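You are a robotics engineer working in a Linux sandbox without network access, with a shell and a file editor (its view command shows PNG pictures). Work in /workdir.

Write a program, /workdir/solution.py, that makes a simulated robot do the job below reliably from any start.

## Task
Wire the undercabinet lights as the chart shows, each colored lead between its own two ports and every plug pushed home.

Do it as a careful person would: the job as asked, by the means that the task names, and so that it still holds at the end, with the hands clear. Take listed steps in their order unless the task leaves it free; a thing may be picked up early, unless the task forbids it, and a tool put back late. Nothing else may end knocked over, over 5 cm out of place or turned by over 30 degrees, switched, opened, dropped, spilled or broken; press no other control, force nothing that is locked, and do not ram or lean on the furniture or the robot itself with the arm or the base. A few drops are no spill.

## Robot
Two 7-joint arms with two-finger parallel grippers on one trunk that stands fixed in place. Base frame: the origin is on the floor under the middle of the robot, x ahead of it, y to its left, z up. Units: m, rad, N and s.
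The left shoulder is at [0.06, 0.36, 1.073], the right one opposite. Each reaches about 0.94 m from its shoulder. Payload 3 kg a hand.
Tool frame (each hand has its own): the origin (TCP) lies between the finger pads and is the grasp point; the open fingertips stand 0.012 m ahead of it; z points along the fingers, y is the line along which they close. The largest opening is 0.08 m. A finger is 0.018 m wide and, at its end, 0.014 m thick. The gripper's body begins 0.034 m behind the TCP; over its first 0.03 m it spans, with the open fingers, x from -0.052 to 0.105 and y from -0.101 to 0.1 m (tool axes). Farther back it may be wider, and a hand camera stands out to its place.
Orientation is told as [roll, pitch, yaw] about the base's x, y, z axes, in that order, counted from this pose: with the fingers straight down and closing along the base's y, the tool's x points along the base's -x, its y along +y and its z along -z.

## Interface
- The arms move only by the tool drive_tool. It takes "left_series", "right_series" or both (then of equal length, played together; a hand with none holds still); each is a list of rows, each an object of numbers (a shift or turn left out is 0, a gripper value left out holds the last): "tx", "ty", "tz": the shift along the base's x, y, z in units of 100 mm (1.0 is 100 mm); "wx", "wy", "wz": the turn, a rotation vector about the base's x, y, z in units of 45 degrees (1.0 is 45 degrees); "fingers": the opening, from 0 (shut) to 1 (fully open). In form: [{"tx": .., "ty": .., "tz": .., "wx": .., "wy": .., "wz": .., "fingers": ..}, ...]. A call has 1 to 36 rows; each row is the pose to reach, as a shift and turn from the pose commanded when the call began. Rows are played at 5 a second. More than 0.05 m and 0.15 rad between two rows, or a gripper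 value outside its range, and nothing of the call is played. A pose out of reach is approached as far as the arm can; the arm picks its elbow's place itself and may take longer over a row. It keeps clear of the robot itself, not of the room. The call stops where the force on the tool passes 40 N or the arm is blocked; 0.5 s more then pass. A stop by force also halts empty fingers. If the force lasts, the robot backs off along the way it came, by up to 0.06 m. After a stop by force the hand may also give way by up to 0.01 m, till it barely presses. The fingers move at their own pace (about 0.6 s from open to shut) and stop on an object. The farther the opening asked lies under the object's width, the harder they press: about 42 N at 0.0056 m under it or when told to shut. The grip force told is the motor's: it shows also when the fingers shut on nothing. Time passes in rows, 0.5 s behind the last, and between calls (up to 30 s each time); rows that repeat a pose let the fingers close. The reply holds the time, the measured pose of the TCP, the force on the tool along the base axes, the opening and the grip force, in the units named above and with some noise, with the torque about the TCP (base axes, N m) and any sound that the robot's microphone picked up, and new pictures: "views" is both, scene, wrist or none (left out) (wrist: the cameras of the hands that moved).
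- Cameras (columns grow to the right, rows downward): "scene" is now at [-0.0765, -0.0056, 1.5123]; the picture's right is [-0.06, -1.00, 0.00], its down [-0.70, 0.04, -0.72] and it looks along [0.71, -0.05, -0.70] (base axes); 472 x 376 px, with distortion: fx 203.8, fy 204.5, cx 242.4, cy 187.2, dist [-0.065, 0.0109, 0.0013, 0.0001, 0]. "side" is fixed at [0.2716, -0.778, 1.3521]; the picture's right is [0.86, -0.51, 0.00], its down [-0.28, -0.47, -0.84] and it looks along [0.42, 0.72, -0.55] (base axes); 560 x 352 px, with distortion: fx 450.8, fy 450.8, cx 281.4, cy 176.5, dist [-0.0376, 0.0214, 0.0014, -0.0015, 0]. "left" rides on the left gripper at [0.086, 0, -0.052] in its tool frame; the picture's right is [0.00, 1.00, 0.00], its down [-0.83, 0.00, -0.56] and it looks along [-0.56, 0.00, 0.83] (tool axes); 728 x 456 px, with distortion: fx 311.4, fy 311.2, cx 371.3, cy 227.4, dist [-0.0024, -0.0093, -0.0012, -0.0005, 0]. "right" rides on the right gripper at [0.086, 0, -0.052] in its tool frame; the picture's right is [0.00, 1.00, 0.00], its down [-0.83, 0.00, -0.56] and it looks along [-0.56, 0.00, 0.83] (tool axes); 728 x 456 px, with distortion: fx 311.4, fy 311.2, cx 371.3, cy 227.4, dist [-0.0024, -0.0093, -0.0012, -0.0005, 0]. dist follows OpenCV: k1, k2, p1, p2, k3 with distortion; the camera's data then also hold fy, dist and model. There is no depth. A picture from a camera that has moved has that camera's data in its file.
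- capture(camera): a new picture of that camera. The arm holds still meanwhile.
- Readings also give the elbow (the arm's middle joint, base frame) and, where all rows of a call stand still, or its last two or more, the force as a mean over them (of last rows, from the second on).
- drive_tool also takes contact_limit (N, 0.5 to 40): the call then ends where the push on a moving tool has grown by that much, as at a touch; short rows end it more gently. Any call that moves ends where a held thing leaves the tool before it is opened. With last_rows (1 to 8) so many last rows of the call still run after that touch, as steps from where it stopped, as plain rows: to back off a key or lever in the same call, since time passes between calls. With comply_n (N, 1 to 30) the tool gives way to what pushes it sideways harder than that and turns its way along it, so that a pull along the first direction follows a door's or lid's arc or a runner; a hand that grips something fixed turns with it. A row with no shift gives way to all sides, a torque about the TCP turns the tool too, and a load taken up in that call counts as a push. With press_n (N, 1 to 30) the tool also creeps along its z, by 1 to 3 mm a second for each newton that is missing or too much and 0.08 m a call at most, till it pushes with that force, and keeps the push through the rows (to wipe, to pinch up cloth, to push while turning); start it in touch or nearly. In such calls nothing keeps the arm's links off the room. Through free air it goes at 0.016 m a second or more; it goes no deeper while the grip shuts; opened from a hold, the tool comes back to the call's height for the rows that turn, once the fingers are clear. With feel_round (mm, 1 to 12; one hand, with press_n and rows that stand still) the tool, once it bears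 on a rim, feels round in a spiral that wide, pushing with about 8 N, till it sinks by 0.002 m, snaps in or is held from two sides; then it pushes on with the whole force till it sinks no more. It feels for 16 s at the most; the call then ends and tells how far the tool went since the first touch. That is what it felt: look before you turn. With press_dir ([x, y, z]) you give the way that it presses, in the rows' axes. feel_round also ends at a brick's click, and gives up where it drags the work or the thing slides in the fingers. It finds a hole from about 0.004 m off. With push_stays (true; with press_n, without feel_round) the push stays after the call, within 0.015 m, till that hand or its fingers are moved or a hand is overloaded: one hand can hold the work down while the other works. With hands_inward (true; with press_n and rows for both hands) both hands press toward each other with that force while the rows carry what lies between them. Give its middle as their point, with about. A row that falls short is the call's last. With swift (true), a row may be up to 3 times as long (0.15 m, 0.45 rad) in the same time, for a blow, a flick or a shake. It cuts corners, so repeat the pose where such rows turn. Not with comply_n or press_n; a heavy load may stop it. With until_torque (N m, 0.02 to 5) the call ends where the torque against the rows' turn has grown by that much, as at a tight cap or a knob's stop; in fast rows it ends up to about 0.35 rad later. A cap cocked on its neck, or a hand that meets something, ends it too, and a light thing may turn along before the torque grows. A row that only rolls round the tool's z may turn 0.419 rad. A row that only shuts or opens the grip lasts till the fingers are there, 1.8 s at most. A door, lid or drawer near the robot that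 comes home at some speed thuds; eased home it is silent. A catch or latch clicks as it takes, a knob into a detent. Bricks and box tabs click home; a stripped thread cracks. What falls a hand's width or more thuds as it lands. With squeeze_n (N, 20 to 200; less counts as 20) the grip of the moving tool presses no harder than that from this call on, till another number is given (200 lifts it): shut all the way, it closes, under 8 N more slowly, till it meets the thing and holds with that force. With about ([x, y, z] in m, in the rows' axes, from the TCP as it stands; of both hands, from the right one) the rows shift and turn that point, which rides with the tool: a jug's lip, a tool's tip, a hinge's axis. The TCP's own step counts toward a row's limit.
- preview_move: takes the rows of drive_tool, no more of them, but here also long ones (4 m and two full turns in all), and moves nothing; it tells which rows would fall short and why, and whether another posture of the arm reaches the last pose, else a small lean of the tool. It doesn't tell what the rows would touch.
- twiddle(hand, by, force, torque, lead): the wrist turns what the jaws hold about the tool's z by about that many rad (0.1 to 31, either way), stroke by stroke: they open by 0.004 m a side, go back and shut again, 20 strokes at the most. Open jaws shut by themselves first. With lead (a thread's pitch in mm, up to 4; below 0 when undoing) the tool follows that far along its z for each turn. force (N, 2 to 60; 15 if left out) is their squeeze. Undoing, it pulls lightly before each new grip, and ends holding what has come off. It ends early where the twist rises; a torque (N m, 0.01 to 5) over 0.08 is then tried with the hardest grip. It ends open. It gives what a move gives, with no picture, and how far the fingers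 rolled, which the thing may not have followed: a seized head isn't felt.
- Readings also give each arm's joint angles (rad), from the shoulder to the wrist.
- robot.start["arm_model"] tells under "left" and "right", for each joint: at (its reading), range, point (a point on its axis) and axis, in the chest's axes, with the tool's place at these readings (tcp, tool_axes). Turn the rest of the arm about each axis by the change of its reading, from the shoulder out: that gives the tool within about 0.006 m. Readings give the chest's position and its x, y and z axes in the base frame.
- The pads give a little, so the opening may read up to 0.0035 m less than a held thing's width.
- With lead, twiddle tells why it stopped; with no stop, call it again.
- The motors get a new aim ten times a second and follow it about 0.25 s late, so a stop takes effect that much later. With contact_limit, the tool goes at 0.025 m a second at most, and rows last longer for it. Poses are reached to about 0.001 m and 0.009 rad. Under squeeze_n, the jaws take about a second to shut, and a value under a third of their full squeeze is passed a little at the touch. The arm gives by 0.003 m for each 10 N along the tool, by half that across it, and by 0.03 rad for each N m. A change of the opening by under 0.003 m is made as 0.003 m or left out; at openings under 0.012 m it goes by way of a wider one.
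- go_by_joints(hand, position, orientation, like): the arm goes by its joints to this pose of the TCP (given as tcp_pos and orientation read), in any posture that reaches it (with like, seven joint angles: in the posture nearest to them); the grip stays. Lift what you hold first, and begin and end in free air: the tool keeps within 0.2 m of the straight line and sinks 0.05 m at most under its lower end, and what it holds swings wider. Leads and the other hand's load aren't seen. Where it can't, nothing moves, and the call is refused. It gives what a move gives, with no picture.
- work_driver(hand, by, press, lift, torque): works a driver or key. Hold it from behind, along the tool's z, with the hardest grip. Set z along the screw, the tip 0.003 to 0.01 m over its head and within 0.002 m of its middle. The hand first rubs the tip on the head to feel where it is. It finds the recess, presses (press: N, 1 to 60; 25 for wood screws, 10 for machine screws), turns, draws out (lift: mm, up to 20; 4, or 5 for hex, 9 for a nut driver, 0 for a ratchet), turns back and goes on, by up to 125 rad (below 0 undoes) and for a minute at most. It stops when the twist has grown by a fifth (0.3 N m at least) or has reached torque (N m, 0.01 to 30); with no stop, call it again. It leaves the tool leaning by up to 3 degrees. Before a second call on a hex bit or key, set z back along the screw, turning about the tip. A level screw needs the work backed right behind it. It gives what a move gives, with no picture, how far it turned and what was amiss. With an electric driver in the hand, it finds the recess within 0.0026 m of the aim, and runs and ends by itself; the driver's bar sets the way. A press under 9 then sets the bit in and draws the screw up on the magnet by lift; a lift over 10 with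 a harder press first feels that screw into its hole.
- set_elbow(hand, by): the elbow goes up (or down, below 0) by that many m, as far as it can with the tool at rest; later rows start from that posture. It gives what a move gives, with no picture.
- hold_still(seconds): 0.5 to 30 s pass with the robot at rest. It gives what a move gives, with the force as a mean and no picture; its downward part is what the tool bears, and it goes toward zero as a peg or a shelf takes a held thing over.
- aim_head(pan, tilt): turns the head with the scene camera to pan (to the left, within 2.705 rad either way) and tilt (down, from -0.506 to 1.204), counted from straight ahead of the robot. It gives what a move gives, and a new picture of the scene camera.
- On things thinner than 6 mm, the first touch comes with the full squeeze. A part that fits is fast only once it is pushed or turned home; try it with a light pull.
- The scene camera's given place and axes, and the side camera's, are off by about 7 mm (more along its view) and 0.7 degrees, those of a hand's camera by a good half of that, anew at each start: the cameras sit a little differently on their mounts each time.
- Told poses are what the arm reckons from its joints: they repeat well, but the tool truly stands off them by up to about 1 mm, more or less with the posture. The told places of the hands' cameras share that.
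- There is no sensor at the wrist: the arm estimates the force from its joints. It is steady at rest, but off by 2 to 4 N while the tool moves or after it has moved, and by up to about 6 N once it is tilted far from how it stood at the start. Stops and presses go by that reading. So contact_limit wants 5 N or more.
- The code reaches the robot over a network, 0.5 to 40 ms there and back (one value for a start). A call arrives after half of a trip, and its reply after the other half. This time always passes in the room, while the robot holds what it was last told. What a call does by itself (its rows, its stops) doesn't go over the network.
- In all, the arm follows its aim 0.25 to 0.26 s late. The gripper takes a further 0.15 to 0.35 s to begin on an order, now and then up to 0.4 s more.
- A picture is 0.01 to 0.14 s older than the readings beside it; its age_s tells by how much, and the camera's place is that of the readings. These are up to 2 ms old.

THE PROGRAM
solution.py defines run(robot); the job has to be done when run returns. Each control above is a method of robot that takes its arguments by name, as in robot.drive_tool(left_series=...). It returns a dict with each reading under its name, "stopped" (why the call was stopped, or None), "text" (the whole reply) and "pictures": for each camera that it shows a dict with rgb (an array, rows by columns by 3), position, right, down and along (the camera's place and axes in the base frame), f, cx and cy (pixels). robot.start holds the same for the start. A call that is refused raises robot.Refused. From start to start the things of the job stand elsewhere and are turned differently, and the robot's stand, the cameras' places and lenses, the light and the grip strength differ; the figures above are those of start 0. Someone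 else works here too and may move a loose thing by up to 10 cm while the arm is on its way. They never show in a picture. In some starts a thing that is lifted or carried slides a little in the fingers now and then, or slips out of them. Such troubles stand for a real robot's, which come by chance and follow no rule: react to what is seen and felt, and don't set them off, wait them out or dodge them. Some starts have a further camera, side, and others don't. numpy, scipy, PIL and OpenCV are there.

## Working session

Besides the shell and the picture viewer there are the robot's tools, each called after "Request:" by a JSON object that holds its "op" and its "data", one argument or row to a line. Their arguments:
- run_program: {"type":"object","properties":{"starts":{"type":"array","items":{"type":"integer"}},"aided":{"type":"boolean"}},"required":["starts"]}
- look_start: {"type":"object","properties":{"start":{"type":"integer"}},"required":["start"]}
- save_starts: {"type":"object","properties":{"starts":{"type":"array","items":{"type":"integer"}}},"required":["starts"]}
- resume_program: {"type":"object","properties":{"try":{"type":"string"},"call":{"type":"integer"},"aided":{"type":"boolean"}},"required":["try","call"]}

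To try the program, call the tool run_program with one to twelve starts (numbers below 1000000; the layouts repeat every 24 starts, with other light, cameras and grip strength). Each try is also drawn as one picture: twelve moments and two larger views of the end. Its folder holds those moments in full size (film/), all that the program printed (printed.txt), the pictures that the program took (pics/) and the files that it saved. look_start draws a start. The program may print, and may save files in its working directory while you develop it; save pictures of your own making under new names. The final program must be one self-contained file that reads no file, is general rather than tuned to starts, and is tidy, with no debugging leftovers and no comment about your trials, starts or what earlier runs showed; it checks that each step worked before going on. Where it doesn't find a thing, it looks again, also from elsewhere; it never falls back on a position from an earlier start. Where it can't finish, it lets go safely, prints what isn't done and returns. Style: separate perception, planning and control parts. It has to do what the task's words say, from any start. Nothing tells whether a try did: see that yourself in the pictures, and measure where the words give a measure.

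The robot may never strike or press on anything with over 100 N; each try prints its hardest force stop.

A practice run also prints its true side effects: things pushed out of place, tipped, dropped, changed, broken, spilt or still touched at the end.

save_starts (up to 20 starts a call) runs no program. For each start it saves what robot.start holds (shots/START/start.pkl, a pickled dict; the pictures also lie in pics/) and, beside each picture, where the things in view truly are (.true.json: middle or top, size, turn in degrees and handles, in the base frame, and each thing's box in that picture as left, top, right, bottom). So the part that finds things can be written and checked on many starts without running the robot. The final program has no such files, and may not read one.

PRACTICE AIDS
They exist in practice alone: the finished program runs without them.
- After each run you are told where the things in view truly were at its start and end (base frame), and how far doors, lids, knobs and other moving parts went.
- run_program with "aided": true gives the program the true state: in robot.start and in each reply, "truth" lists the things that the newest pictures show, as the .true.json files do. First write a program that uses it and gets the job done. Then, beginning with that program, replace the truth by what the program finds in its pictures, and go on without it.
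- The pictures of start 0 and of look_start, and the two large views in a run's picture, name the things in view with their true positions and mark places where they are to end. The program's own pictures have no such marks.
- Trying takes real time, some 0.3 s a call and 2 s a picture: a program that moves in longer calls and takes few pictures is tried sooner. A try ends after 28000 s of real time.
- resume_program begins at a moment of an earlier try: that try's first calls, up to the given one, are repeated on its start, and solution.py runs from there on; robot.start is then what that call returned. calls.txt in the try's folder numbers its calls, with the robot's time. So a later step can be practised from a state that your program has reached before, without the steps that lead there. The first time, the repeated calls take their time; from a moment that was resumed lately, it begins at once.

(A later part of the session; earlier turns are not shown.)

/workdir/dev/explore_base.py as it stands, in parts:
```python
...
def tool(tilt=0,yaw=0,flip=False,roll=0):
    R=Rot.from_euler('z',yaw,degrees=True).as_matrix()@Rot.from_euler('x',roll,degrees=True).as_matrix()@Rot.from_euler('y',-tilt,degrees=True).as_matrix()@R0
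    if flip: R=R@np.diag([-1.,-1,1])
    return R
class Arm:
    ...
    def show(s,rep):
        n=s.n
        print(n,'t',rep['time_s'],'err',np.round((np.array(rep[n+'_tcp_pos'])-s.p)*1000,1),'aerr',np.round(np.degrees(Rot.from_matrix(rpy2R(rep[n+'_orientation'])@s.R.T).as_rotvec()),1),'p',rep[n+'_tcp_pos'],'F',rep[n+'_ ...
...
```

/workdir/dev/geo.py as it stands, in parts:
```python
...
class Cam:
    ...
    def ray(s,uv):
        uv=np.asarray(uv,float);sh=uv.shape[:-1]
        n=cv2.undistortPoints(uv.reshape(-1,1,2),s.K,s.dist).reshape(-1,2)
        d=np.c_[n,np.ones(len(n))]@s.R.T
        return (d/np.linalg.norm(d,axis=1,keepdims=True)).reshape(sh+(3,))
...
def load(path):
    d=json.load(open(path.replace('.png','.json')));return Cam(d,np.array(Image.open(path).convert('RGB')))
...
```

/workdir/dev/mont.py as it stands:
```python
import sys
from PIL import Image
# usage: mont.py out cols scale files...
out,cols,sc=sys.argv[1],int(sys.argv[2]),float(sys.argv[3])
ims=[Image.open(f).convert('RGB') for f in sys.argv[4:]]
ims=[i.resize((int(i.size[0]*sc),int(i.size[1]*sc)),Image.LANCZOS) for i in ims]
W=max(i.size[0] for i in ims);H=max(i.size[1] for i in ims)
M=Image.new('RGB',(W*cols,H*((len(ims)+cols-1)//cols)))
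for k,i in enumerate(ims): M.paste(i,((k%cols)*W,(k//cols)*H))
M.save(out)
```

View /workdir/v/a.png

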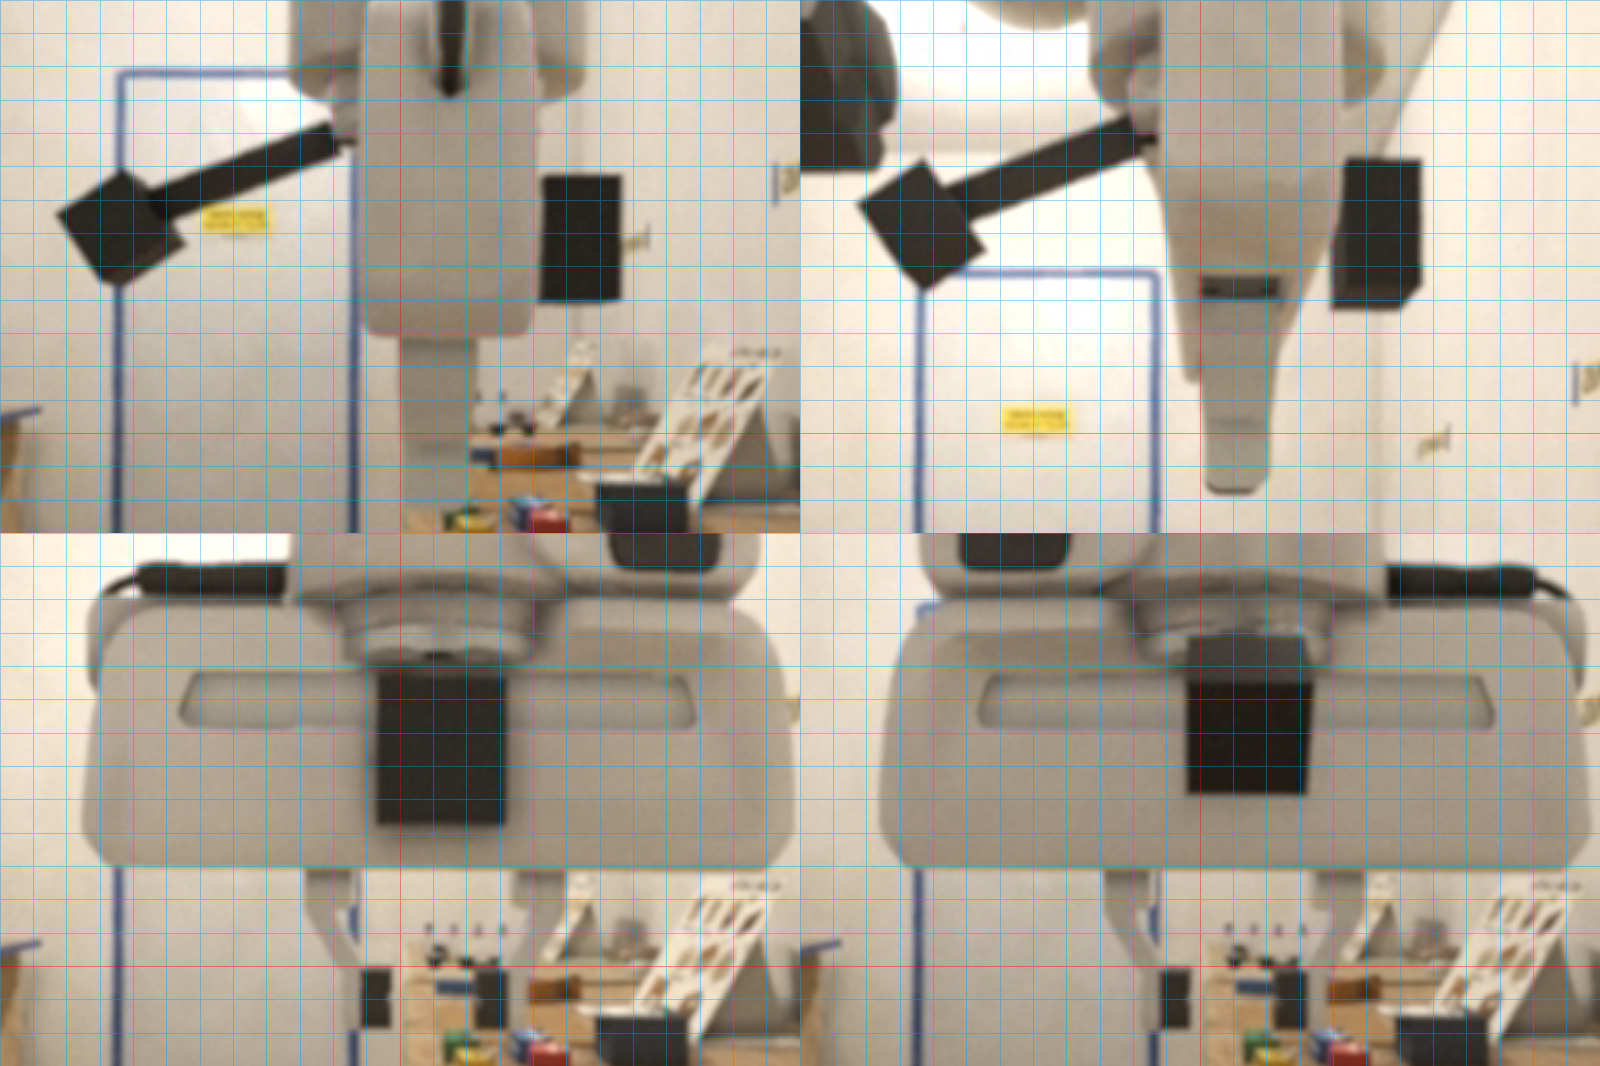

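```bash
cd /workdir/dev; cat > t_cal.py <<'E'
from geo import *
import time,sys,itertools
from scipy.optimize import least_squares
exec(open('explore_base.py').read())
log=pickle.load(open('../runs/006_start0/log.pkl','rb'))
def feats(c):
    g=cv2.cvtColor(c.rgb,cv2.COLOR_RGB2GRAY)
    m=np.full(g.shape,255,np.uint8);m[325:,60:262]=0;m[325:,470:680]=0
    k,d=cv2.SIFT_create(1500,contrastThreshold=0.012,enable_precise_upscale=True).detectAndCompute(g,m)
    return np.array([p.pt for p in k]),d
def calib(cams,F):
    obs=[]
    for i,j in itertools.combinations(range(len(cams)),2):
        mm=cv2.BFMatcher().knnMatch(F[i][1],F[j][1],k=2)
        g=[(a.queryIdx,a.trainIdx) for a,b in mm if a.distance<0.75*b.distance]
        if not g: continue
        g=np.array(g)
        a=cams[i].ray(F[i][0][g[:,0]])@cams[i].R;b=cams[j].ray(F[j][0][g[:,1]])@cams[j].R
        obs.append(np.c_[np.full(len(g),i),np.full(len(g),j),a,b])
    o=np.vstack(obs);I=o[:,0].astype(int);J=o[:,1].astype(int)
    Rs=np.array([c.R for c in cams]);ps=np.array([c.p for c in cams])
    def res(x,full=False):
        R=Rs@Rot.from_rotvec(x[:3]).as_matrix();p=ps+Rs@x[3:6]
        a=np.einsum('nij,nj->ni',R[I],o[:,2:5]);b=np.einsum('nij,nj->ni',R[J],o[:,5:8]);d=p[J]-p[I]
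        n=np.cross(a,b);nn=(n*n).sum(1)
        s=(np.cross(d,b)*n).sum(1)/nn;t=(np.cross(d,a)*n).sum(1)/nn
        e=(d*n).sum(1)/np.sqrt(nn)/np.hypot(s,t)*311
        return (e,p[I]+a*s[:,None],s,t) if full else e
    x=np.zeros(6)
    for sc in (8,3,1,0.6):
        e,P,s,t=res(x,True);k=(abs(e)<sc*3)&(s>0.05)&(t>0.05)&(s<0.7)&(t<0.7)
        r=least_squares(lambda x:np.r_[res(x)[k],x[:3]/0.02,x[3:]/0.01],x,loss='soft_l1',f_scale=sc/2,x_scale=[.01]*3+[.003]*3);x=r.x
    e,P,s,t=res(x,True);cov=np.linalg.inv(r.jac.T@r.jac)*e[k].var()
    z=P[k&(P[:,0]>0.56)&(P[:,0]<0.78),2];z=z[abs(z-0.74)<0.01]
    print('n',k.sum(),'of',len(k),'rms %.2f'%e[k].std(),'rot',np.round(np.degrees(x[:3]),2),'t',np.round(x[3:]*1000,1),'sd',np.round(np.sqrt(np.diag(cov))[3:]*1000,2),'table %.4f'%np.median(z),len(z))
    return x
for n in ('right','left'):
    cams=[Cam(r['pictures'][n]) for t,c,r in log if t=='cal' and c==n]
    t=time.time();F=[feats(c) for c in cams];print([len(f[0]) for f in F],time.time()-t)
    t=time.time();calib(cams,F);print(time.time()-t)
    for sub in ([0,1,2,3],[0,1,2,3,4],[0,1,5,6],[0,1,2,3,5,6],[1,2,3,4],[2,3,5,6]):
        print(sub,end=' ');calib([cams[i] for i in sub],[F[i] for i in sub])
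E
python3 t_cal.py; cd ..;  P=runs/006_start0/pics; python3 dev/mont.py v/a.png 3 0.7 $(ls $P/*.png | tail -n +5 | head -8 )
```

```text
[1149, 1236, 1239, 1205, 1244, 1249, 1230, 1064] 0.6792299747467041
n 2996 of 4114 rms 0.43 rot [ 0.02  0.19 -0.08] t [ 3.  -3.  -1.8] sd [0.09 0.13 0.08] table 0.7403 795
0.4638633728027344
[0, 1, 2, 3] n 574 of 771 rms 0.39 rot [ 0.1   0.14 -0.02] t [ 2.7 -3.  -1.1] sd [0.23 0.35 0.23] table 0.7396 273
[0, 1, 2, 3, 4] n 928 of 1255 rms 0.41 rot [ 0.11  0.19 -0.03] t [ 2.6 -2.5 -1.8] sd [0.18 0.3  0.16] table 0.7402 319
[0, 1, 5, 6] n 568 of 771 rms 0.46 rot [ 0.11  0.29 -0.19] t [ 2.  -2.2 -0.6] sd [0.47 0.44 0.39] table 0.7399 313
[0, 1, 2, 3, 5, 6] n 1514 of 2104 rms 0.45 rot [ 0.03  0.17 -0.07] t [ 2.9 -3.1 -1.2] sd [0.14 0.22 0.16] table 0.7400 594
[1, 2, 3, 4] n 490 of 692 rms 0.41 rot [-0.08  0.16  0.02] t [ 2.5 -3.6 -1.7] sd [0.19 0.52 0.18] table 0.7392 127
[2, 3, 5, 6] n 664 of 950 rms 0.44 rot [-0.1   0.21 -0.07] t [ 2.8 -3.3 -2.8] sd [0.2  0.45 0.79] table 0.7400 163
[1202, 1138, 1250, 1311, 1307, 1142, 1222, 872] 0.5812950134277344
n 2143 of 3144 rms 0.51 rot [-0.69 -0.25  0.21] t [-8.4  2.1  3.2] sd [0.15 0.23 0.13] table 0.7410 520
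0.4098043441772461
[0, 1, 2, 3] n 461 of 643 rms 0.42 rot [-0.59 -0.27  0.18] t [-8.   3.2  2.7] sd [0.26 0.44 0.26] table 0.7411 192
[0, 1, 2, 3, 4] n 730 of 1045 rms 0.44 rot [-0.57 -0.27  0.14] t [-7.8  3.4  2.7] sd [0.23 0.39 0.2 ] table 0.7412 222
[0, 1, 5, 6] n 473 of 711 rms 0.48 rot [-0.76 -0.27  0.22] t [-8.8  1.5  1. ] sd [0.54 0.56 0.51] table 0.7413 212
[0, 1, 2, 3, 5, 6] n 1268 of 1825 rms 0.48 rot [-0.59 -0.27  0.25] t [-8.5  3.5  2.2] sd [0.18 0.34 0.21] table 0.7412 392
[1, 2, 3, 4] n 381 of 549 rms 0.44 rot [-0.42 -0.32  0.19] t [-7.8  3.9  2.9] sd [0.23 0.53 0.23] table 0.7418 89
[2, 3, 5, 6] n 519 of 761 rms 0.42 rot [-0.4  -0.27  0.27] t [-8.4  3.6  3. ] sd [0.19 0.67 0.81] table 0.7416 78
```

View /workdir/v/a.png

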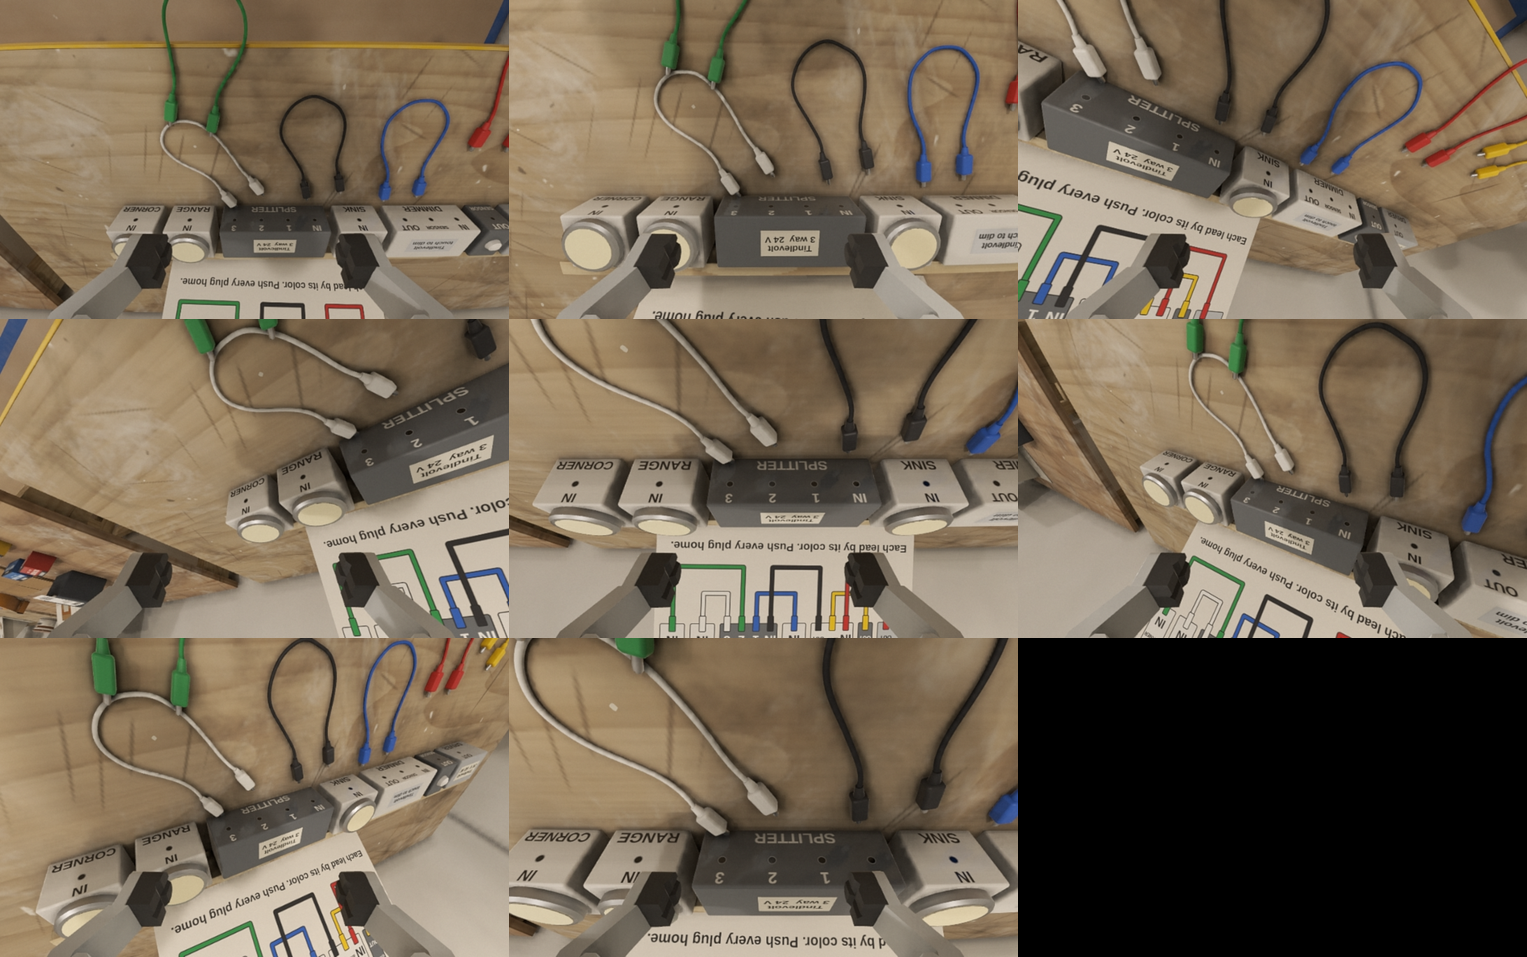

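```bash
cd /workdir; cat >> dev/explore_base.py <<'E'
def both(robot,goals,step=0.048,astep=0.145,f=None,**kw):
    D=[(A,np.array(p)-A.p,Rot.from_matrix(R@A.R.T).as_rotvec()) for A,p,R in goals]
    n=max(int(np.ceil(max(np.linalg.norm(d)/step,np.linalg.norm(w)/astep))) for A,d,w in D)
    ser={}
    for A,d,w in D:
        ser[A.n+'_series']=[dict(zip(('tx','ty','tz','wx','wy','wz'),map(float,np.r_[d*i/n/0.1,w*i/n/(np.pi/4)])),**({} if f is None else {'fingers':f/0.08})) for i in list(range(1,n+1))+[n]]
    rep=robot.drive_tool(**ser,**kw)
    for A,p,R in goals: A.p=np.array(p);A.R=R;A.rep=rep;A.show(rep)
    return rep
E
cat dev/explore_base.py - > solution.py <<'E'
def run(robot):
    L=Arm(robot,'left');R=Arm(robot,'right')
    yc=0.6*(L.p[1]+R.p[1])/2-0.03
    for (x,y,z),t,yaw in [((0.60,0,0.99),0,0),((0.68,-0.07,0.95),15,35),((0.70,0,0.88),25,0),((0.68,0.07,0.95),15,-35),((0.72,0,0.96),-15,0)]:
        both(robot,[(L,[x,yc+0.19+y,z],tool(t,yaw)),(R,[x,yc-0.19+y,z],tool(t,yaw))],views='wrist')
    both(robot,[(L,[0.62,yc+0.30,0.97],tool(5,-15)),(R,[0.72,yc-0.03,1.0],tool(40,0))],views='wrist')
E
```

```text
(no output)
```

Request:
{"op": "run_program", "data": {
  "starts": [1,4,9,12,13,14]
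}}

```text
start 1: the program ran to its end; ended at 11 s after 6 calls; force stops 0; side effects: none; picture: runs/007_start1/film.png
truly, at the start (base frame, m): yellow lead middle [0.644, 0.245, 0.743]; yellow plug middle [0.74, 0.22, 0.747], turned -121.0 degrees; yellow plug middle [0.711, 0.172, 0.747], turned -121.0 degrees; red lead middle [0.631, 0.096, 0.743]; red plug middle [0.725, 0.128, 0.747], turned -88.0 degrees; red plug middle [0.727, 0.072, 0.747], turned -88.0 degrees; blue lead middle [0.656, -0.032, 0.744]; blue plug middle [0.757, 0.002, 0.747], turned -87.0 degrees; blue plug middle [0.745, -0.052, 0.747], turned -82.0 degrees; black lead middle [0.641, -0.118, 0.745]; black plug middle [0.734, -0.104, 0.747], turned -100.0 degrees; black plug middle [0.736, -0.155, 0.747], turned -96.0 degrees; white lead middle [0.609, -0.256, 0.743]; white plug middle [0.704, -0.228, 0.747], turned -89.0 degrees; white plug middle [0.705, -0.284, 0.747], turned -90.0 degrees; green lead middle [0.621, -0.377, 0.743]
truly, at the end (base frame, m): yellow lead middle [0.644, 0.245, 0.743]; yellow plug middle [0.74, 0.22, 0.747], turned -121.0 degrees; yellow plug middle [0.711, 0.172, 0.747], turned -121.0 degrees; red lead middle [0.631, 0.096, 0.743]; red plug middle [0.725, 0.128, 0.747], turned -88.0 degrees; red plug middle [0.727, 0.072, 0.747], turned -88.0 degrees; blue lead middle [0.656, -0.032, 0.744]; blue plug middle [0.757, 0.002, 0.747], turned -87.0 degrees; blue plug middle [0.745, -0.052, 0.747], turned -82.0 degrees; black lead middle [0.641, -0.118, 0.745]; black plug middle [0.734, -0.104, 0.747], turned -100.0 degrees; black plug middle [0.736, -0.155, 0.747], turned -96.0 degrees; white lead middle [0.609, -0.256, 0.743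]; white plug middle [0.704, -0.228, 0.747], turned -89.0 degrees; white plug middle [0.705, -0.284, 0.747], turned -90.0 degrees; green lead middle [0.621, -0.377, 0.743]
left t 1.6 err [ 0.  -0.1 -0.2] aerr [0. 0. 0.] p [0.6, 0.1418, 0.9898] F [-1.2, 0.7, 0.5] w 0.0801 0.0 q [0.255, 0.192, 0.134, 2.042, -0.033, 0.909, 0.407] stop None
right t 1.6 err [ 0.4  0.1 -0.5] aerr [ 0.   0.  -0.1] p [0.6004, -0.238, 0.9895] F [-1.6, -1.1, 1.0] w 0.0801 0.1 q [0.117, 0.113, 0.106, 2.15, -0.016, 0.88, 0.234] stop None
left t 3.5 err [-0.4  0.1  0.2] aerr [0.1 0.1 0. ] p [0.6796, 0.072, 0.9502] F [0.3, 0.6, -0.1] w 0.0801 0.1 q [0.487, 0.48, -0.012, 1.754, -0.316, 0.812, 1.297] stop None
right t 3.5 err [-0.3 -0.1 -0.3] aerr [ 0.  -0.1 -0. ] p [0.6797, -0.3082, 0.9497] F [-0.4, 0.0, 0.5] w 0.0801 0.1 q [-0.086, 0.283, 0.157, 2.103, 0.18, 0.539, -0.695] stop None
left t 5.3 err [-0.3  0.2 -0.1] aerr [-0.2  0.  -0.2] p [0.6997, 0.1421, 0.8799] F [0.5, -1.5, 0.4] w 0.0801 0.1 q [0.307, 0.524, -0.007, 1.997, -0.536, 0.232, 0.799] stop None
right t 5.3 err [0.2 0.5 0.2] aerr [-0.1 -0.2  0.1] p [0.7002, -0.2376, 0.8802] F [0.7, -1.0, 0.6] w 0.0801 0.0 q [0.424, 0.482, -0.229, 2.129, 0.009, 0.115, 0.234] stop None
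left t 7.1 err [ 0.   0.2 -0.2] aerr [-0.1 -0.2 -0.1] p [0.68, 0.2121, 0.9498] F [0.0, -0.2, -0.9] w 0.0801 0.1 q [-0.316, 0.365, 0.552, 2.059, -0.157, 0.529, -0.305] stop None
right t 7.1 err [-0.2  0.3  0.2] aerr [ 0.  -0.2  0. ] p [0.6798, -0.1678, 0.9502] F [-0.2, 0.8, -0.2] w 0.0801 0.1 q [0.836, 0.422, -0.534, 1.944, -0.009, 0.674, 0.976] stop None
left t 9.2 err [ 0.4 -0.1  0.5] aerr [-0.1 -0.1  0.1] p [0.7204, 0.1418, 0.9605] F [-0.1, 1.5, 0.7] w 0.0801 0.1 q [0.052, 0.773, 0.372, 1.215, -0.166, 1.44, 0.401] stop None
right t 9.2 err [0.  0.2 0. ] aerr [ 0.1 -0.   0.2] p [0.72, -0.2379, 0.96] F [0.0, 0.5, 0.0] w 0.0801 0.0 q [0.387, 0.67, -0.297, 1.367, 0.218, 1.395, 0.058] stop None
left t 11.5 err [-0.4  0.6  0. ] aerr [ 0.   0.1 -0.1] p [0.6196, 0.2525, 0.97] F [-0.1, -0.2, -1.4] w 0.0801 0.1 q [-0.227, 0.164, 0.421, 2.178, -0.091, 0.73, -0.012] stop None
right t 11.5 err [ 0.1 -0.3  0.1] aerr [0.1 0.  0.1] p [0.7201, -0.0784, 1.0001] F [-0.4, 0.3, -0.1] w 0.0801 0.1 q [1.012, 0.483, -0.653, 1.97, -0.206, 0.15, 0.702] stop None

start 4: the program ran to its end; ended at 11 s after 6 calls; force stops 0; side effects: none; picture: runs/007_start4/film.png
truly, at the start (base frame, m): yellow lead middle [0.601, 0.26, 0.743]; yellow plug middle [0.699, 0.276, 0.747], turned -97.0 degrees; yellow plug middle [0.692, 0.22, 0.747], turned -97.0 degrees; red lead middle [0.648, 0.094, 0.743]; red plug middle [0.716, 0.166, 0.747], turned -60.0 degrees; red plug middle [0.745, 0.117, 0.747], turned -60.0 degrees; blue lead middle [0.558, -0.002, 0.742]; blue plug middle [0.651, 0.031, 0.747], turned -87.0 degrees; blue plug middle [0.654, -0.025, 0.747], turned -87.0 degrees; black lead middle [0.669, -0.062, 0.743]; black plug middle [0.756, 0.0, 0.747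], turned -96.0 degrees; black plug middle [0.749, -0.056, 0.747], turned -96.0 degrees; white lead middle [0.634, -0.244, 0.744]; white plug middle [0.736, -0.245, 0.747], turned -106.0 degrees; white plug middle [0.715, -0.3, 0.749], turned -107.0 degrees; green lead middle [0.661, -0.324, 0.743]
truly, at the end (base frame, m): yellow lead middle [0.601, 0.26, 0.743]; yellow plug middle [0.699, 0.276, 0.747], turned -97.0 degrees; yellow plug middle [0.692, 0.22, 0.747], turned -97.0 degrees; red lead middle [0.648, 0.094, 0.743]; red plug middle [0.716, 0.166, 0.747], turned -60.0 degrees; red plug middle [0.745, 0.117, 0.747], turned -60.0 degrees; blue lead middle [0.558, -0.002, 0.742]; blue plug middle [0.651, 0.031, 0.747], turned -87.0 degrees; blue plug middle [0.654, -0.025, 0.747], turned -87.0 degrees; black lead middle [0.669, -0.062, 0.743]; black plug middle [0.756, 0.0, 0.747], turned -96.0 degrees; black plug middle [0.749, -0.056, 0.747], turned -96.0 degrees; white lead middle [0.634, -0.244, 0.744]; white plug middle [0.736, -0.245, 0.747], turned -106.0 degrees; white plug middle [0.715, -0.3, 0.749], turned -107.0 degrees; green lead middle [0.661, -0.324, 0.743]
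left t 1.5 err [-0.3  0.4 -0.1] aerr [ 0.   0.  -0.1] p [0.5997, 0.1587, 0.9899] F [-2.1, -0.1, -0.3] w 0.08 0.0 q [0.194, 0.176, 0.169, 2.066, -0.037, 0.902, 0.382] stop None
right t 1.5 err [0.2 0.5 0. ] aerr [ 0.   0.  -0.1] p [0.6002, -0.2212, 0.99] F [2.6, 0.7, 0.3] w 0.08 0.0 q [0.12, 0.122, 0.133, 2.136, -0.021, 0.883, 0.267] stop None
left t 3.4 err [ 0.2  0.2 -0.2] aerr [ 0.3 -0.2  0. ] p [0.6802, 0.0885, 0.9498] F [-1.5, 2.0, -0.8] w 0.08 0.0 q [0.435, 0.459, 0.021, 1.789, -0.346, 0.792, 1.295] stop None
right t 3.4 err [0.1 0.1 0.3] aerr [-0.2 -0.2 -0.1] p [0.6801, -0.2916, 0.9503] F [0.7, 0.4, 0.7] w 0.08 0.2 q [-0.08, 0.288, 0.18, 2.098, 0.147, 0.536, -0.641] stop None
left t 5.3 err [-0.6  0.3  0. ] aerr [-0.2  0.  -0.1] p [0.6994, 0.1586, 0.88] F [0.9, 0.2, -0.3] w 0.08 0.0 q [0.253, 0.511, 0.019, 2.018, -0.567, 0.222, 0.798] stop None
right t 5.3 err [0.6 0.4 0.3] aerr [-0.1 -0.1 -0. ] p [0.7006, -0.2213, 0.8803] F [2.3, 0.7, -0.4] w 0.08 0.1 q [0.445, 0.487, -0.23, 2.114, -0.045, 0.127, 0.307] stop None
left t 7.2 err [-0.3 -0.1  0. ] aerr [-0.4 -0.1  0. ] p [0.6797, 0.2282, 0.95] F [-0.9, 0.7, -0.6] w 0.08 0.1 q [-0.393, 0.367, 0.602, 2.072, -0.166, 0.529, -0.325] stop None
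right t 7.2 err [-0.5  0.4 -0.4] aerr [-0.2 -0.3  0.1] p [0.6795, -0.1513, 0.9496] F [2.1, 0.3, 0.1] w 0.08 0.1 q [0.824, 0.431, -0.496, 1.922, -0.037, 0.686, 1.018] stop None
left t 9.2 err [-0.2  0.3 -0.1] aerr [ 0.1 -0.2  0.1] p [0.7198, 0.1586, 0.9599] F [-0.7, 0.1, 0.7] w 0.08 0.1 q [0.002, 0.757, 0.407, 1.253, -0.194, 1.428, 0.393] stop None
right t 9.2 err [0.4 0.3 0.8] aerr [ 0.2 -0.1  0.2] p [0.7204, -0.2214, 0.9608] F [1.0, 0.4, 1.0] w 0.08 0.1 q [0.379, 0.675, -0.258, 1.347, 0.204, 1.398, 0.091] stop None
left t 11.4 err [-0.2  0.8 -0.4] aerr [-0.1  0.2  0.1] p [0.6198, 0.2691, 0.9696] F [-1.2, 0.6, -0.3] w 0.08 0.0 q [-0.297, 0.162, 0.463, 2.187, -0.094, 0.726, -0.035] stop None
right t 11.4 err [ 0.   0.6 -0.2] aerr [-0.   0.   0.1] p [0.72, -0.0611, 0.9998] F [2.0, 0.8, -0.9] w 0.08 0.0 q [0.981, 0.487, -0.604, 1.932, -0.302, 0.182, 0.798] stop None

start 9: the program ran to its end; ended at 11 s after 6 calls; force stops 0; side effects: none; picture: runs/007_start9/film.png
truly, at the start (base frame, m): yellow lead middle [0.661, 0.277, 0.743]; yellow plug middle [0.757, 0.298, 0.747], turned -94.0 degrees; yellow plug middle [0.753, 0.242, 0.747], turned -94.0 degrees; red lead middle [0.551, 0.007, 0.742]; red plug middle [0.648, 0.029, 0.747], turned -94.0 degrees; red plug middle [0.645, -0.028, 0.748], turned -95.0 degrees; blue lead middle [0.641, -0.029, 0.744]; blue plug middle [0.744, 0.001, 0.747], turned -112.0 degrees; blue plug middle [0.723, -0.05, 0.747], turned -112.0 degrees; black lead middle [0.63, -0.219, 0.743]; black plug middle [0.72, -0.175, 0.747], turned -82.0 degrees; black plug middle [0.728, -0.231, 0.747], turned -80.0 degrees; white lead middle [0.625, -0.289, 0.744]; white plug middle [0.718, -0.267, 0.747], turned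 -95.0 degrees; white plug middle [0.723, -0.323, 0.747], turned -93.0 degrees; green lead middle [0.533, -0.332, 0.741]
truly, at the end (base frame, m): yellow lead middle [0.661, 0.277, 0.743]; yellow plug middle [0.757, 0.298, 0.747], turned -94.0 degrees; yellow plug middle [0.753, 0.242, 0.747], turned -94.0 degrees; red lead middle [0.551, 0.007, 0.742]; red plug middle [0.648, 0.029, 0.747], turned -94.0 degrees; red plug middle [0.645, -0.028, 0.748], turned -95.0 degrees; blue lead middle [0.641, -0.029, 0.744]; blue plug middle [0.744, 0.001, 0.747], turned -112.0 degrees; blue plug middle [0.723, -0.05, 0.747], turned -112.0 degrees; black lead middle [0.63, -0.219, 0.743]; black plug middle [0.72, -0.175, 0.747], turned -82.0 degrees; black plug middle [0.728, -0.231, 0.747], turned -80.0 degrees; white lead middle [0.625, -0.289, 0.744]; white plug middle [0.718, -0.267, 0.747], turned -95.0 degrees; white plug middle [0.723, -0.323, 0.747], turned -93.0 degrees; green lead middle [0.533, -0.332, 0.741]
left t 1.4 err [-0.5  0.3  0.6] aerr [0. 0. 0.] p [0.5995, 0.1463, 0.9906] F [-0.2, 2.9, -1.0] w 0.0799 0.1 q [0.227, 0.185, 0.157, 2.051, -0.037, 0.908, 0.403] stop None
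right t 1.4 err [ 0.   0.6 -0.1] aerr [0.  0.1 0. ] p [0.6, -0.2334, 0.9899] F [0.3, -1.0, -0.8] w 0.0799 0.1 q [0.126, 0.115, 0.108, 2.145, -0.016, 0.883, 0.243] stop None
left t 3.2 err [-0.3 -0.   0.1] aerr [0.1 0.1 0.2] p [0.6797, 0.076, 0.9501] F [1.0, 0.6, -0.9] w 0.0799 0.1 q [0.464, 0.475, 0.009, 1.761, -0.328, 0.81, 1.3] stop None
right t 3.2 err [ 0.3 -0.  -0.1] aerr [-0.  -0.2 -0. ] p [0.6803, -0.304, 0.9499] F [0.1, -0.3, 0.1] w 0.0799 0.1 q [-0.079, 0.286, 0.157, 2.1, 0.176, 0.539, -0.684] stop None
left t 5.2 err [-0.6 -0.   0.3] aerr [ 0.2  0.1 -0. ] p [0.6994, 0.146, 0.8803] F [0.7, -0.3, -0.4] w 0.0799 0.1 q [0.29, 0.518, 0.005, 2.0, -0.557, 0.241, 0.81] stop None
right t 5.2 err [ 0.1 -0.6 -0.7] aerr [ 0.   0.  -0.2] p [0.7001, -0.2346, 0.8793] F [-0.2, -1.8, -1.0] w 0.0799 0.1 q [0.426, 0.483, -0.227, 2.126, -0.002, 0.117, 0.251] stop None
left t 6.9 err [-0.3 -0.4  0. ] aerr [ 0.1 -0.3 -0.1] p [0.6797, 0.2156, 0.95] F [0.2, 2.4, -0.9] w 0.0799 0.1 q [-0.339, 0.367, 0.569, 2.063, -0.173, 0.527, -0.298] stop None
right t 6.9 err [-0.5  0.3 -0.1] aerr [ 0.1 -0.2 -0.1] p [0.6795, -0.1637, 0.9499] F [-1.3, -1.5, -0.8] w 0.0799 0.1 q [0.831, 0.424, -0.522, 1.939, -0.014, 0.675, 0.986] stop None
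left t 8.9 err [-0.1 -0.  -0.4] aerr [0.2 0.2 0.1] p [0.7199, 0.146, 0.9596] F [-1.8, 2.4, -1.9] w 0.0799 0.1 q [0.038, 0.775, 0.386, 1.218, -0.18, 1.447, 0.405] stop None
right t 8.9 err [ 0.1 -0.2  0.1] aerr [ 0.1  0.1 -0.1] p [0.7201, -0.2342, 0.9601] F [1.2, 0.3, -1.6] w 0.0799 0.1 q [0.382, 0.674, -0.284, 1.358, 0.216, 1.4, 0.07] stop None
left t 11.0 err [-0.3  0.9 -0.7] aerr [ 0.2 -0.2  0. ] p [0.6197, 0.2569, 0.9693] F [-0.5, 0.9, -0.4] w 0.0799 0.1 q [-0.253, 0.164, 0.442, 2.183, -0.099, 0.721, -0.01] stop None
right t 11.0 err [-0.4  1.1  0.2] aerr [-0.1  0.2  0.3] p [0.7196, -0.0729, 1.0002] F [-0.4, -3.4, -1.3] w 0.0799 0.0 q [1.012, 0.485, -0.648, 1.96, -0.218, 0.164, 0.716] stop None

start 12: the program ran to its end; ended at 12 s after 6 calls; force stops 0; side effects: none; picture: runs/007_start12/film.png
truly, at the start (base frame, m): yellow lead middle [0.594, 0.098, 0.743]; yellow plug middle [0.662, 0.17, 0.747], turned -59.0 degrees; yellow plug middle [0.69, 0.122, 0.747], turned -59.0 degrees; red lead middle [0.655, 0.009, 0.744]; red plug middle [0.727, 0.071, 0.747], turned -71.0 degrees; red plug middle [0.758, 0.02, 0.747], turned -67.0 degrees; blue lead middle [0.655, -0.019, 0.744]; blue plug middle [0.747, -0.065, 0.747], turned -131.0 degrees; blue plug middle [0.704, -0.101, 0.747], turned -130.0 degrees; black lead middle [0.641, -0.265, 0.743]; black plug middle [0.725, -0.21, 0.747], turned -72.0 degrees; black plug middle [0.742, -0.267, 0.747], turned -76.0 degrees; white lead middle [0.624, -0.36, 0.744]; white plug middle [0.738, -0.36, 0.747], turned -98.0 degrees; white plug middle [0.694, -0.391, 0.748], turned -90.0 degrees; green lead middle [0.609, -0.446, 0.744]
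truly, at the end (base frame, m): yellow lead middle [0.594, 0.098, 0.743]; yellow plug middle [0.662, 0.17, 0.747], turned -59.0 degrees; yellow plug middle [0.69, 0.122, 0.747], turned -59.0 degrees; red lead middle [0.655, 0.009, 0.744]; red plug middle [0.727, 0.071, 0.747], turned -71.0 degrees; red plug middle [0.758, 0.02, 0.747], turned -67.0 degrees; blue lead middle [0.655, -0.019, 0.744]; blue plug middle [0.747, -0.065, 0.747], turned -131.0 degrees; blue plug middle [0.704, -0.101, 0.747], turned -130.0 degrees; black lead middle [0.641, -0.265, 0.743]; black plug middle [0.725, -0.21, 0.747], turned -72.0 degrees; black plug middle [0.742, -0.267, 0.747], turned -76.0 degrees; white lead middle [0.624, -0.36, 0.744]; white plug middle [0.738, -0.36, 0.747], turned -98.0 degrees; white plug middle [0.694, -0.391, 0.748], turned -90.0 degrees; green lead middle [0.609, -0.446, 0.744]
left t 1.8 err [ 0.3  1.  -0.4] aerr [0.  0.1 0. ] p [0.6003, 0.073, 0.9896] F [0.9, 2.0, 0.1] w 0.08 0.1 q [0.428, 0.274, 0.065, 1.925, -0.021, 0.946, 0.503] stop None
right t 1.8 err [ 0.1 -0.2  0.2] aerr [0.  0.1 0. ] p [0.6001, -0.3082, 0.9902] F [2.0, 0.0, -1.6] w 0.08 0.1 q [0.08, 0.082, 0.016, 2.187, -0.002, 0.874, 0.098] stop None
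left t 3.7 err [ 0.3  0.5 -0.1] aerr [-0.2 -0.1  0.2] p [0.6803, 0.0025, 0.9499] F [0.7, 2.5, -1.0] w 0.08 0.0 q [0.651, 0.586, -0.099, 1.58, -0.241, 0.888, 1.33] stop None
right t 3.7 err [-0.3 -0.5 -0.2] aerr [-0.1  0.2 -0.1] p [0.6797, -0.3785, 0.9498] F [1.8, 0.3, 0.3] w 0.08 0.1 q [-0.113, 0.281, 0.068, 2.091, 0.257, 0.579, -0.862] stop None
left t 5.6 err [-0.5 -0.5  0.2] aerr [ 0.1 -0.1  0. ] p [0.6995, 0.0715, 0.8802] F [1.9, 3.0, 0.5] w 0.08 0.1 q [0.492, 0.583, -0.084, 1.887, -0.463, 0.302, 0.848] stop None
right t 5.6 err [-0.1 -0.5  0.3] aerr [-0.1  0.1  0.1] p [0.6999, -0.3085, 0.8803] F [0.6, 2.2, -1.2] w 0.08 0.1 q [0.295, 0.459, -0.187, 2.162, 0.209, 0.098, -0.059] stop None
left t 7.3 err [ 0.  -0.   0.2] aerr [ 0.1  0.  -0.2] p [0.68, 0.142, 0.9502] F [1.8, 3.2, 0.3] w 0.08 0.0 q [-0.068, 0.394, 0.414, 1.983, -0.147, 0.55, -0.201] stop None
right t 7.3 err [-0.3 -0.   0.3] aerr [-0.2 -0.  -0. ] p [0.6797, -0.238, 0.9503] F [1.2, -0.2, -0.2] w 0.08 0.1 q [0.857, 0.396, -0.658, 2.03, 0.063, 0.623, 0.82] stop None
left t 9.5 err [0.1 0.2 0. ] aerr [ 0.2 -0.2  0.1] p [0.7201, 0.0722, 0.96] F [1.0, 3.7, -1.1] w 0.08 0.0 q [0.23, 0.871, 0.271, 1.023, -0.101, 1.506, 0.452] stop None
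right t 9.5 err [ 0.  -0.8  0.2] aerr [ 0.   0.  -0.2] p [0.72, -0.3088, 0.9602] F [2.4, 0.0, -0.4] w 0.08 0.1 q [0.379, 0.66, -0.41, 1.412, 0.255, 1.388, -0.065] stop None
left t 11.6 err [-0.2  0.5  0.2] aerr [-0.1 -0.1 -0. ] p [0.6198, 0.1825, 0.9702] F [0.7, 3.0, -1.6] w 0.08 0.0 q [0.009, 0.206, 0.305, 2.115, -0.096, 0.744, 0.112] stop None
right t 11.6 err [ 0.  -0.   0.3] aerr [ 0.   0.1 -0.1] p [0.72, -0.148, 1.0003] F [2.4, -0.2, -0.1] w 0.08 0.2 q [0.984, 0.428, -0.693, 2.084, -0.023, 0.072, 0.452] stop None

start 13: the program ran to its end; ended at 13 s after 6 calls; force stops 0; side effects: none; picture: runs/007_start13/film.png
truly, at the start (base frame, m): yellow lead middle [0.606, 0.21, 0.744]; yellow plug middle [0.69, 0.279, 0.747], turned -61.0 degrees; yellow plug middle [0.695, 0.22, 0.747], turned -63.0 degrees; red lead middle [0.671, 0.182, 0.749]; red plug middle [0.721, 0.115, 0.748], turned 49.0 degrees; red plug middle [0.693, 0.093, 0.747], turned 3.0 degrees; blue lead middle [0.558, -0.063, 0.742]; blue plug middle [0.648, -0.019, 0.747], turned -80.0 degrees; blue plug middle [0.657, -0.075, 0.747], turned -80.0 degrees; black lead middle [0.644, -0.129, 0.743]; black plug middle [0.734, -0.087, 0.747], turned -83.0 degrees; black plug middle [0.742, -0.142, 0.747], turned -83.0 degrees; white lead middle [0.661, -0.306, 0.743]; white plug middle [0.735, -0.239, 0.747], turned -64.0 degrees; white plug middle [0.759, -0.29, 0.747], turned -64.0 degrees; green lead middle [0.684, -0.423, 0.743]
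truly, at the end (base frame, m): yellow lead middle [0.606, 0.21, 0.744]; yellow plug middle [0.69, 0.279, 0.747], turned -61.0 degrees; yellow plug middle [0.695, 0.22, 0.747], turned -63.0 degrees; red lead middle [0.671, 0.182, 0.749]; red plug middle [0.721, 0.115, 0.748], turned 49.0 degrees; red plug middle [0.693, 0.093, 0.747], turned 3.0 degrees; blue lead middle [0.558, -0.063, 0.742]; blue plug middle [0.648, -0.019, 0.747], turned -80.0 degrees; blue plug middle [0.657, -0.075, 0.747], turned -80.0 degrees; black lead middle [0.644, -0.129, 0.743]; black plug middle [0.734, -0.087, 0.747], turned -83.0 degrees; black plug middle [0.742, -0.142, 0.747], turned -83.0 degrees; white lead middle [0.661, -0.306, 0.743]; white plug middle [0.735, -0.239, 0.747], turned -64.0 degrees; white plug middle [0.759, -0.29, 0.747], turned -64.0 degrees; green lead middle [0.684, -0.423, 0.743]
left t 1.4 err [ 0.  -0.1 -0.7] aerr [0.  0.  0.1] p [0.6, 0.1092, 0.9893] F [-1.1, 0.4, -1.1] w 0.08 0.0 q [0.349, 0.227, 0.091, 1.991, -0.026, 0.923, 0.454] stop None
right t 1.4 err [-0.2 -0.2 -0.1] aerr [0. 0. 0.] p [0.5998, -0.2709, 0.9899] F [1.1, 0.7, -1.2] w 0.08 0.0 q [0.038, 0.094, 0.126, 2.173, -0.016, 0.874, 0.175] stop None
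left t 3.9 err [ 0.1  0.8 -0.3] aerr [ 0.1  0.1 -0.2] p [0.6801, 0.0401, 0.9497] F [0.0, 1.7, 0.8] w 0.08 0.0 q [0.574, 0.527, -0.065, 1.681, -0.276, 0.841, 1.302] stop None
right t 3.9 err [0.  0.6 0.2] aerr [-0.  -0.2 -0. ] p [0.68, -0.3401, 0.9502] F [-0.2, 1.0, -0.1] w 0.08 0.0 q [-0.155, 0.281, 0.175, 2.103, 0.192, 0.552, -0.757] stop None
left t 6.5 err [-0.1 -0.4 -0.1] aerr [-0.2 -0.2  0. ] p [0.6999, 0.1089, 0.8799] F [-0.8, 1.6, -1.3] w 0.08 0.1 q [0.407, 0.55, -0.054, 1.95, -0.494, 0.258, 0.82] stop None
right t 6.5 err [ 0.5 -0.3  0.4] aerr [0.2 0.2 0.1] p [0.7005, -0.271, 0.8804] F [-0.2, 0.3, 0.4] w 0.08 0.1 q [0.321, 0.464, -0.175, 2.149, 0.042, 0.106, 0.141] stop None
left t 8.4 err [ 0.4 -0.6 -0.4] aerr [-0.2  0.1 -0.2] p [0.6804, 0.1787, 0.9496] F [-1.2, 1.0, 0.0] w 0.08 0.1 q [-0.194, 0.377, 0.48, 2.025, -0.14, 0.538, -0.265] stop None
right t 8.4 err [ 0.2 -0.2  1.1] aerr [0.1 0.2 0.1] p [0.6802, -0.2009, 0.9511] F [0.1, 0.1, 0.8] w 0.08 0.1 q [0.785, 0.393, -0.531, 1.984, -0.014, 0.653, 0.925] stop None
left t 10.5 err [ 0.6 -0.  -0.2] aerr [-0.1 -0.2 -0. ] p [0.7206, 0.1093, 0.9598] F [-0.2, 1.5, 0.0] w 0.08 0.1 q [0.14, 0.812, 0.318, 1.136, -0.131, 1.464, 0.419] stop None
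right t 10.5 err [ 0.3 -0.3  0.7] aerr [-0.   0.3  0.1] p [0.7203, -0.271, 0.9607] F [0.2, 0.0, -1.3] w 0.08 0.0 q [0.349, 0.66, -0.304, 1.384, 0.208, 1.396, 0.016] stop None
left t 12.8 err [ 0.1  0.  -0.5] aerr [0.  0.  0.1] p [0.6201, 0.2193, 0.9695] F [-1.4, 0.8, 0.2] w 0.08 0.1 q [-0.106, 0.182, 0.358, 2.152, -0.093, 0.733, 0.051] stop None
right t 12.8 err [-0.3 -0.2  0.7] aerr [ 0.   0.2 -0.2] p [0.7197, -0.1109, 1.0007] F [0.8, 1.0, 0.3] w 0.08 0.0 q [0.976, 0.443, -0.654, 2.025, -0.208, 0.119, 0.66] stop None

start 14: the program ran to its end; ended at 14 s after 6 calls; force stops 0; side effects: none; picture: runs/007_start14/film.png
truly, at the start (base frame, m): yellow lead middle [0.6, 0.416, 0.743]; yellow plug middle [0.698, 0.424, 0.747], turned -101.0 degrees; yellow plug middle [0.687, 0.369, 0.747], turned -102.0 degrees; red lead middle [0.528, 0.236, 0.74]; red plug middle [0.608, 0.295, 0.747], turned -70.0 degrees; red plug middle [0.627, 0.242, 0.747], turned -70.0 degrees; blue lead middle [0.623, 0.189, 0.744]; blue plug middle [0.723, 0.214, 0.747], turned -98.0 degrees; blue plug middle [0.715, 0.159, 0.747], turned -98.0 degrees; black lead middle [0.651, 0.127, 0.743]; black plug middle [0.747, 0.104, 0.747], turned -120.0 degrees; black plug middle [0.719, 0.055, 0.747], turned -120.0 degrees; white lead middle [0.588, -0.073, 0.743]; white plug middle [0.684, -0.047, 0.747], turned -91.0 degrees; white plug middle [0.683, -0.103, 0.747], turned -91.0 degrees; green lead middle [0.677, -0.243, 0.743]
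truly, at the end (base frame, m): yellow lead middle [0.6, 0.416, 0.743]; yellow plug middle [0.698, 0.424, 0.747], turned -101.0 degrees; yellow plug middle [0.687, 0.369, 0.747], turned -102.0 degrees; red lead middle [0.528, 0.236, 0.74]; red plug middle [0.608, 0.295, 0.747], turned -70.0 degrees; red plug middle [0.627, 0.242, 0.747], turned -70.0 degrees; blue lead middle [0.623, 0.189, 0.744]; blue plug middle [0.723, 0.214, 0.747], turned -98.0 degrees; blue plug middle [0.715, 0.159, 0.747], turned -98.0 degrees; black lead middle [0.651, 0.127, 0.743]; black plug middle [0.747, 0.104, 0.747], turned -120.0 degrees; black plug middle [0.719, 0.055, 0.747], turned -120.0 degrees; white lead middle [0.588, -0.073, 0.743]; white plug middle [0.684, -0.047, 0.747], turned -91.0 degrees; white plug middle [0.683, -0.103, 0.747], turned -91.0 degrees; green lead middle [0.677, -0.243, 0.743]
left t 1.7 err [-0.3  0.3 -0.6] aerr [ 0.  -0.1  0. ] p [0.5997, 0.2206, 0.9894] F [-0.4, -0.9, -0.4] w 0.08 0.1 q [0.138, 0.122, 0.117, 2.138, -0.017, 0.881, 0.265] stop None
right t 1.7 err [ 0.1 -0.2 -0.3] aerr [ 0.   0.1 -0.1] p [0.6001, -0.1599, 0.9897] F [0.9, -0.6, 0.5] w 0.08 0.1 q [0.278, 0.173, 0.08, 2.066, -0.017, 0.904, 0.368] stop None
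left t 4.2 err [-0.7  0.7 -0.5] aerr [ 0.1 -0.1  0.1] p [0.6793, 0.151, 0.9495] F [0.5, -0.4, 0.9] w 0.08 0.1 q [0.358, 0.387, 0.002, 1.909, -0.332, 0.723, 1.21] stop None
right t 4.2 err [0.2 0.8 0.3] aerr [-0.1 -0.1 -0. ] p [0.6802, -0.2289, 0.9503] F [0.6, -1.6, -0.1] w 0.08 0.1 q [0.059, 0.307, 0.141, 2.072, 0.126, 0.527, -0.522] stop None
left t 6.2 err [-0.6  0.9  0. ] aerr [ 0.2 -0.   0.2] p [0.6994, 0.2212, 0.88] F [0.8, -1.4, 1.1] w 0.08 0.1 q [0.154, 0.476, 0.019, 2.089, -0.524, 0.168, 0.67] stop None
right t 6.2 err [0.1 0.6 0.3] aerr [-0.2  0.   0.2] p [0.7001, -0.1591, 0.8803] F [1.0, -1.1, -0.7] w 0.08 0.0 q [0.578, 0.527, -0.278, 2.046, -0.089, 0.176, 0.445] stop None
left t 8.7 err [-0.5  0.7 -0.3] aerr [-0.2  0.1 -0.1] p [0.6795, 0.291, 0.9497] F [1.0, -1.0, -0.1] w 0.08 0.0 q [-0.534, 0.351, 0.641, 2.1, -0.127, 0.536, -0.456] stop None
right t 8.7 err [0.  0.1 0. ] aerr [-0.3  0.1  0.3] p [0.68, -0.0896, 0.95] F [0.1, -0.1, 0.1] w 0.08 0.0 q [0.873, 0.504, -0.469, 1.798, -0.019, 0.764, 1.087] stop None
left t 11.4 err [-0.7  0.6 -0.1] aerr [-0.1 -0.1  0. ] p [0.7193, 0.2209, 0.9599] F [-0.7, 1.6, 0.0] w 0.08 0.0 q [-0.115, 0.702, 0.429, 1.351, -0.208, 1.396, 0.319] stop None
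right t 11.4 err [0.5 0.1 0. ] aerr [ 0.1  0.  -0. ] p [0.7205, -0.1596, 0.96] F [0.4, -0.2, -1.3] w 0.08 0.1 q [0.426, 0.733, -0.222, 1.248, 0.213, 1.435, 0.183] stop None
left t 13.7 err [-0.4  0.5  0.1] aerr [ 0.1 -0.   0.3] p [0.6196, 0.3308, 0.9701] F [0.0, -0.5, -0.1] w 0.08 0.0 q [-0.428, 0.141, 0.48, 2.213, -0.073, 0.719, -0.157] stop None
right t 13.7 err [0.5 0.2 0.1] aerr [-0.2  0.2  0.1] p [0.7205, 0.0005, 1.0001] F [-0.2, -0.9, -0.6] w 0.08 0.0 q [1.04, 0.572, -0.597, 1.796, -0.257, 0.274, 0.84] stop None
```

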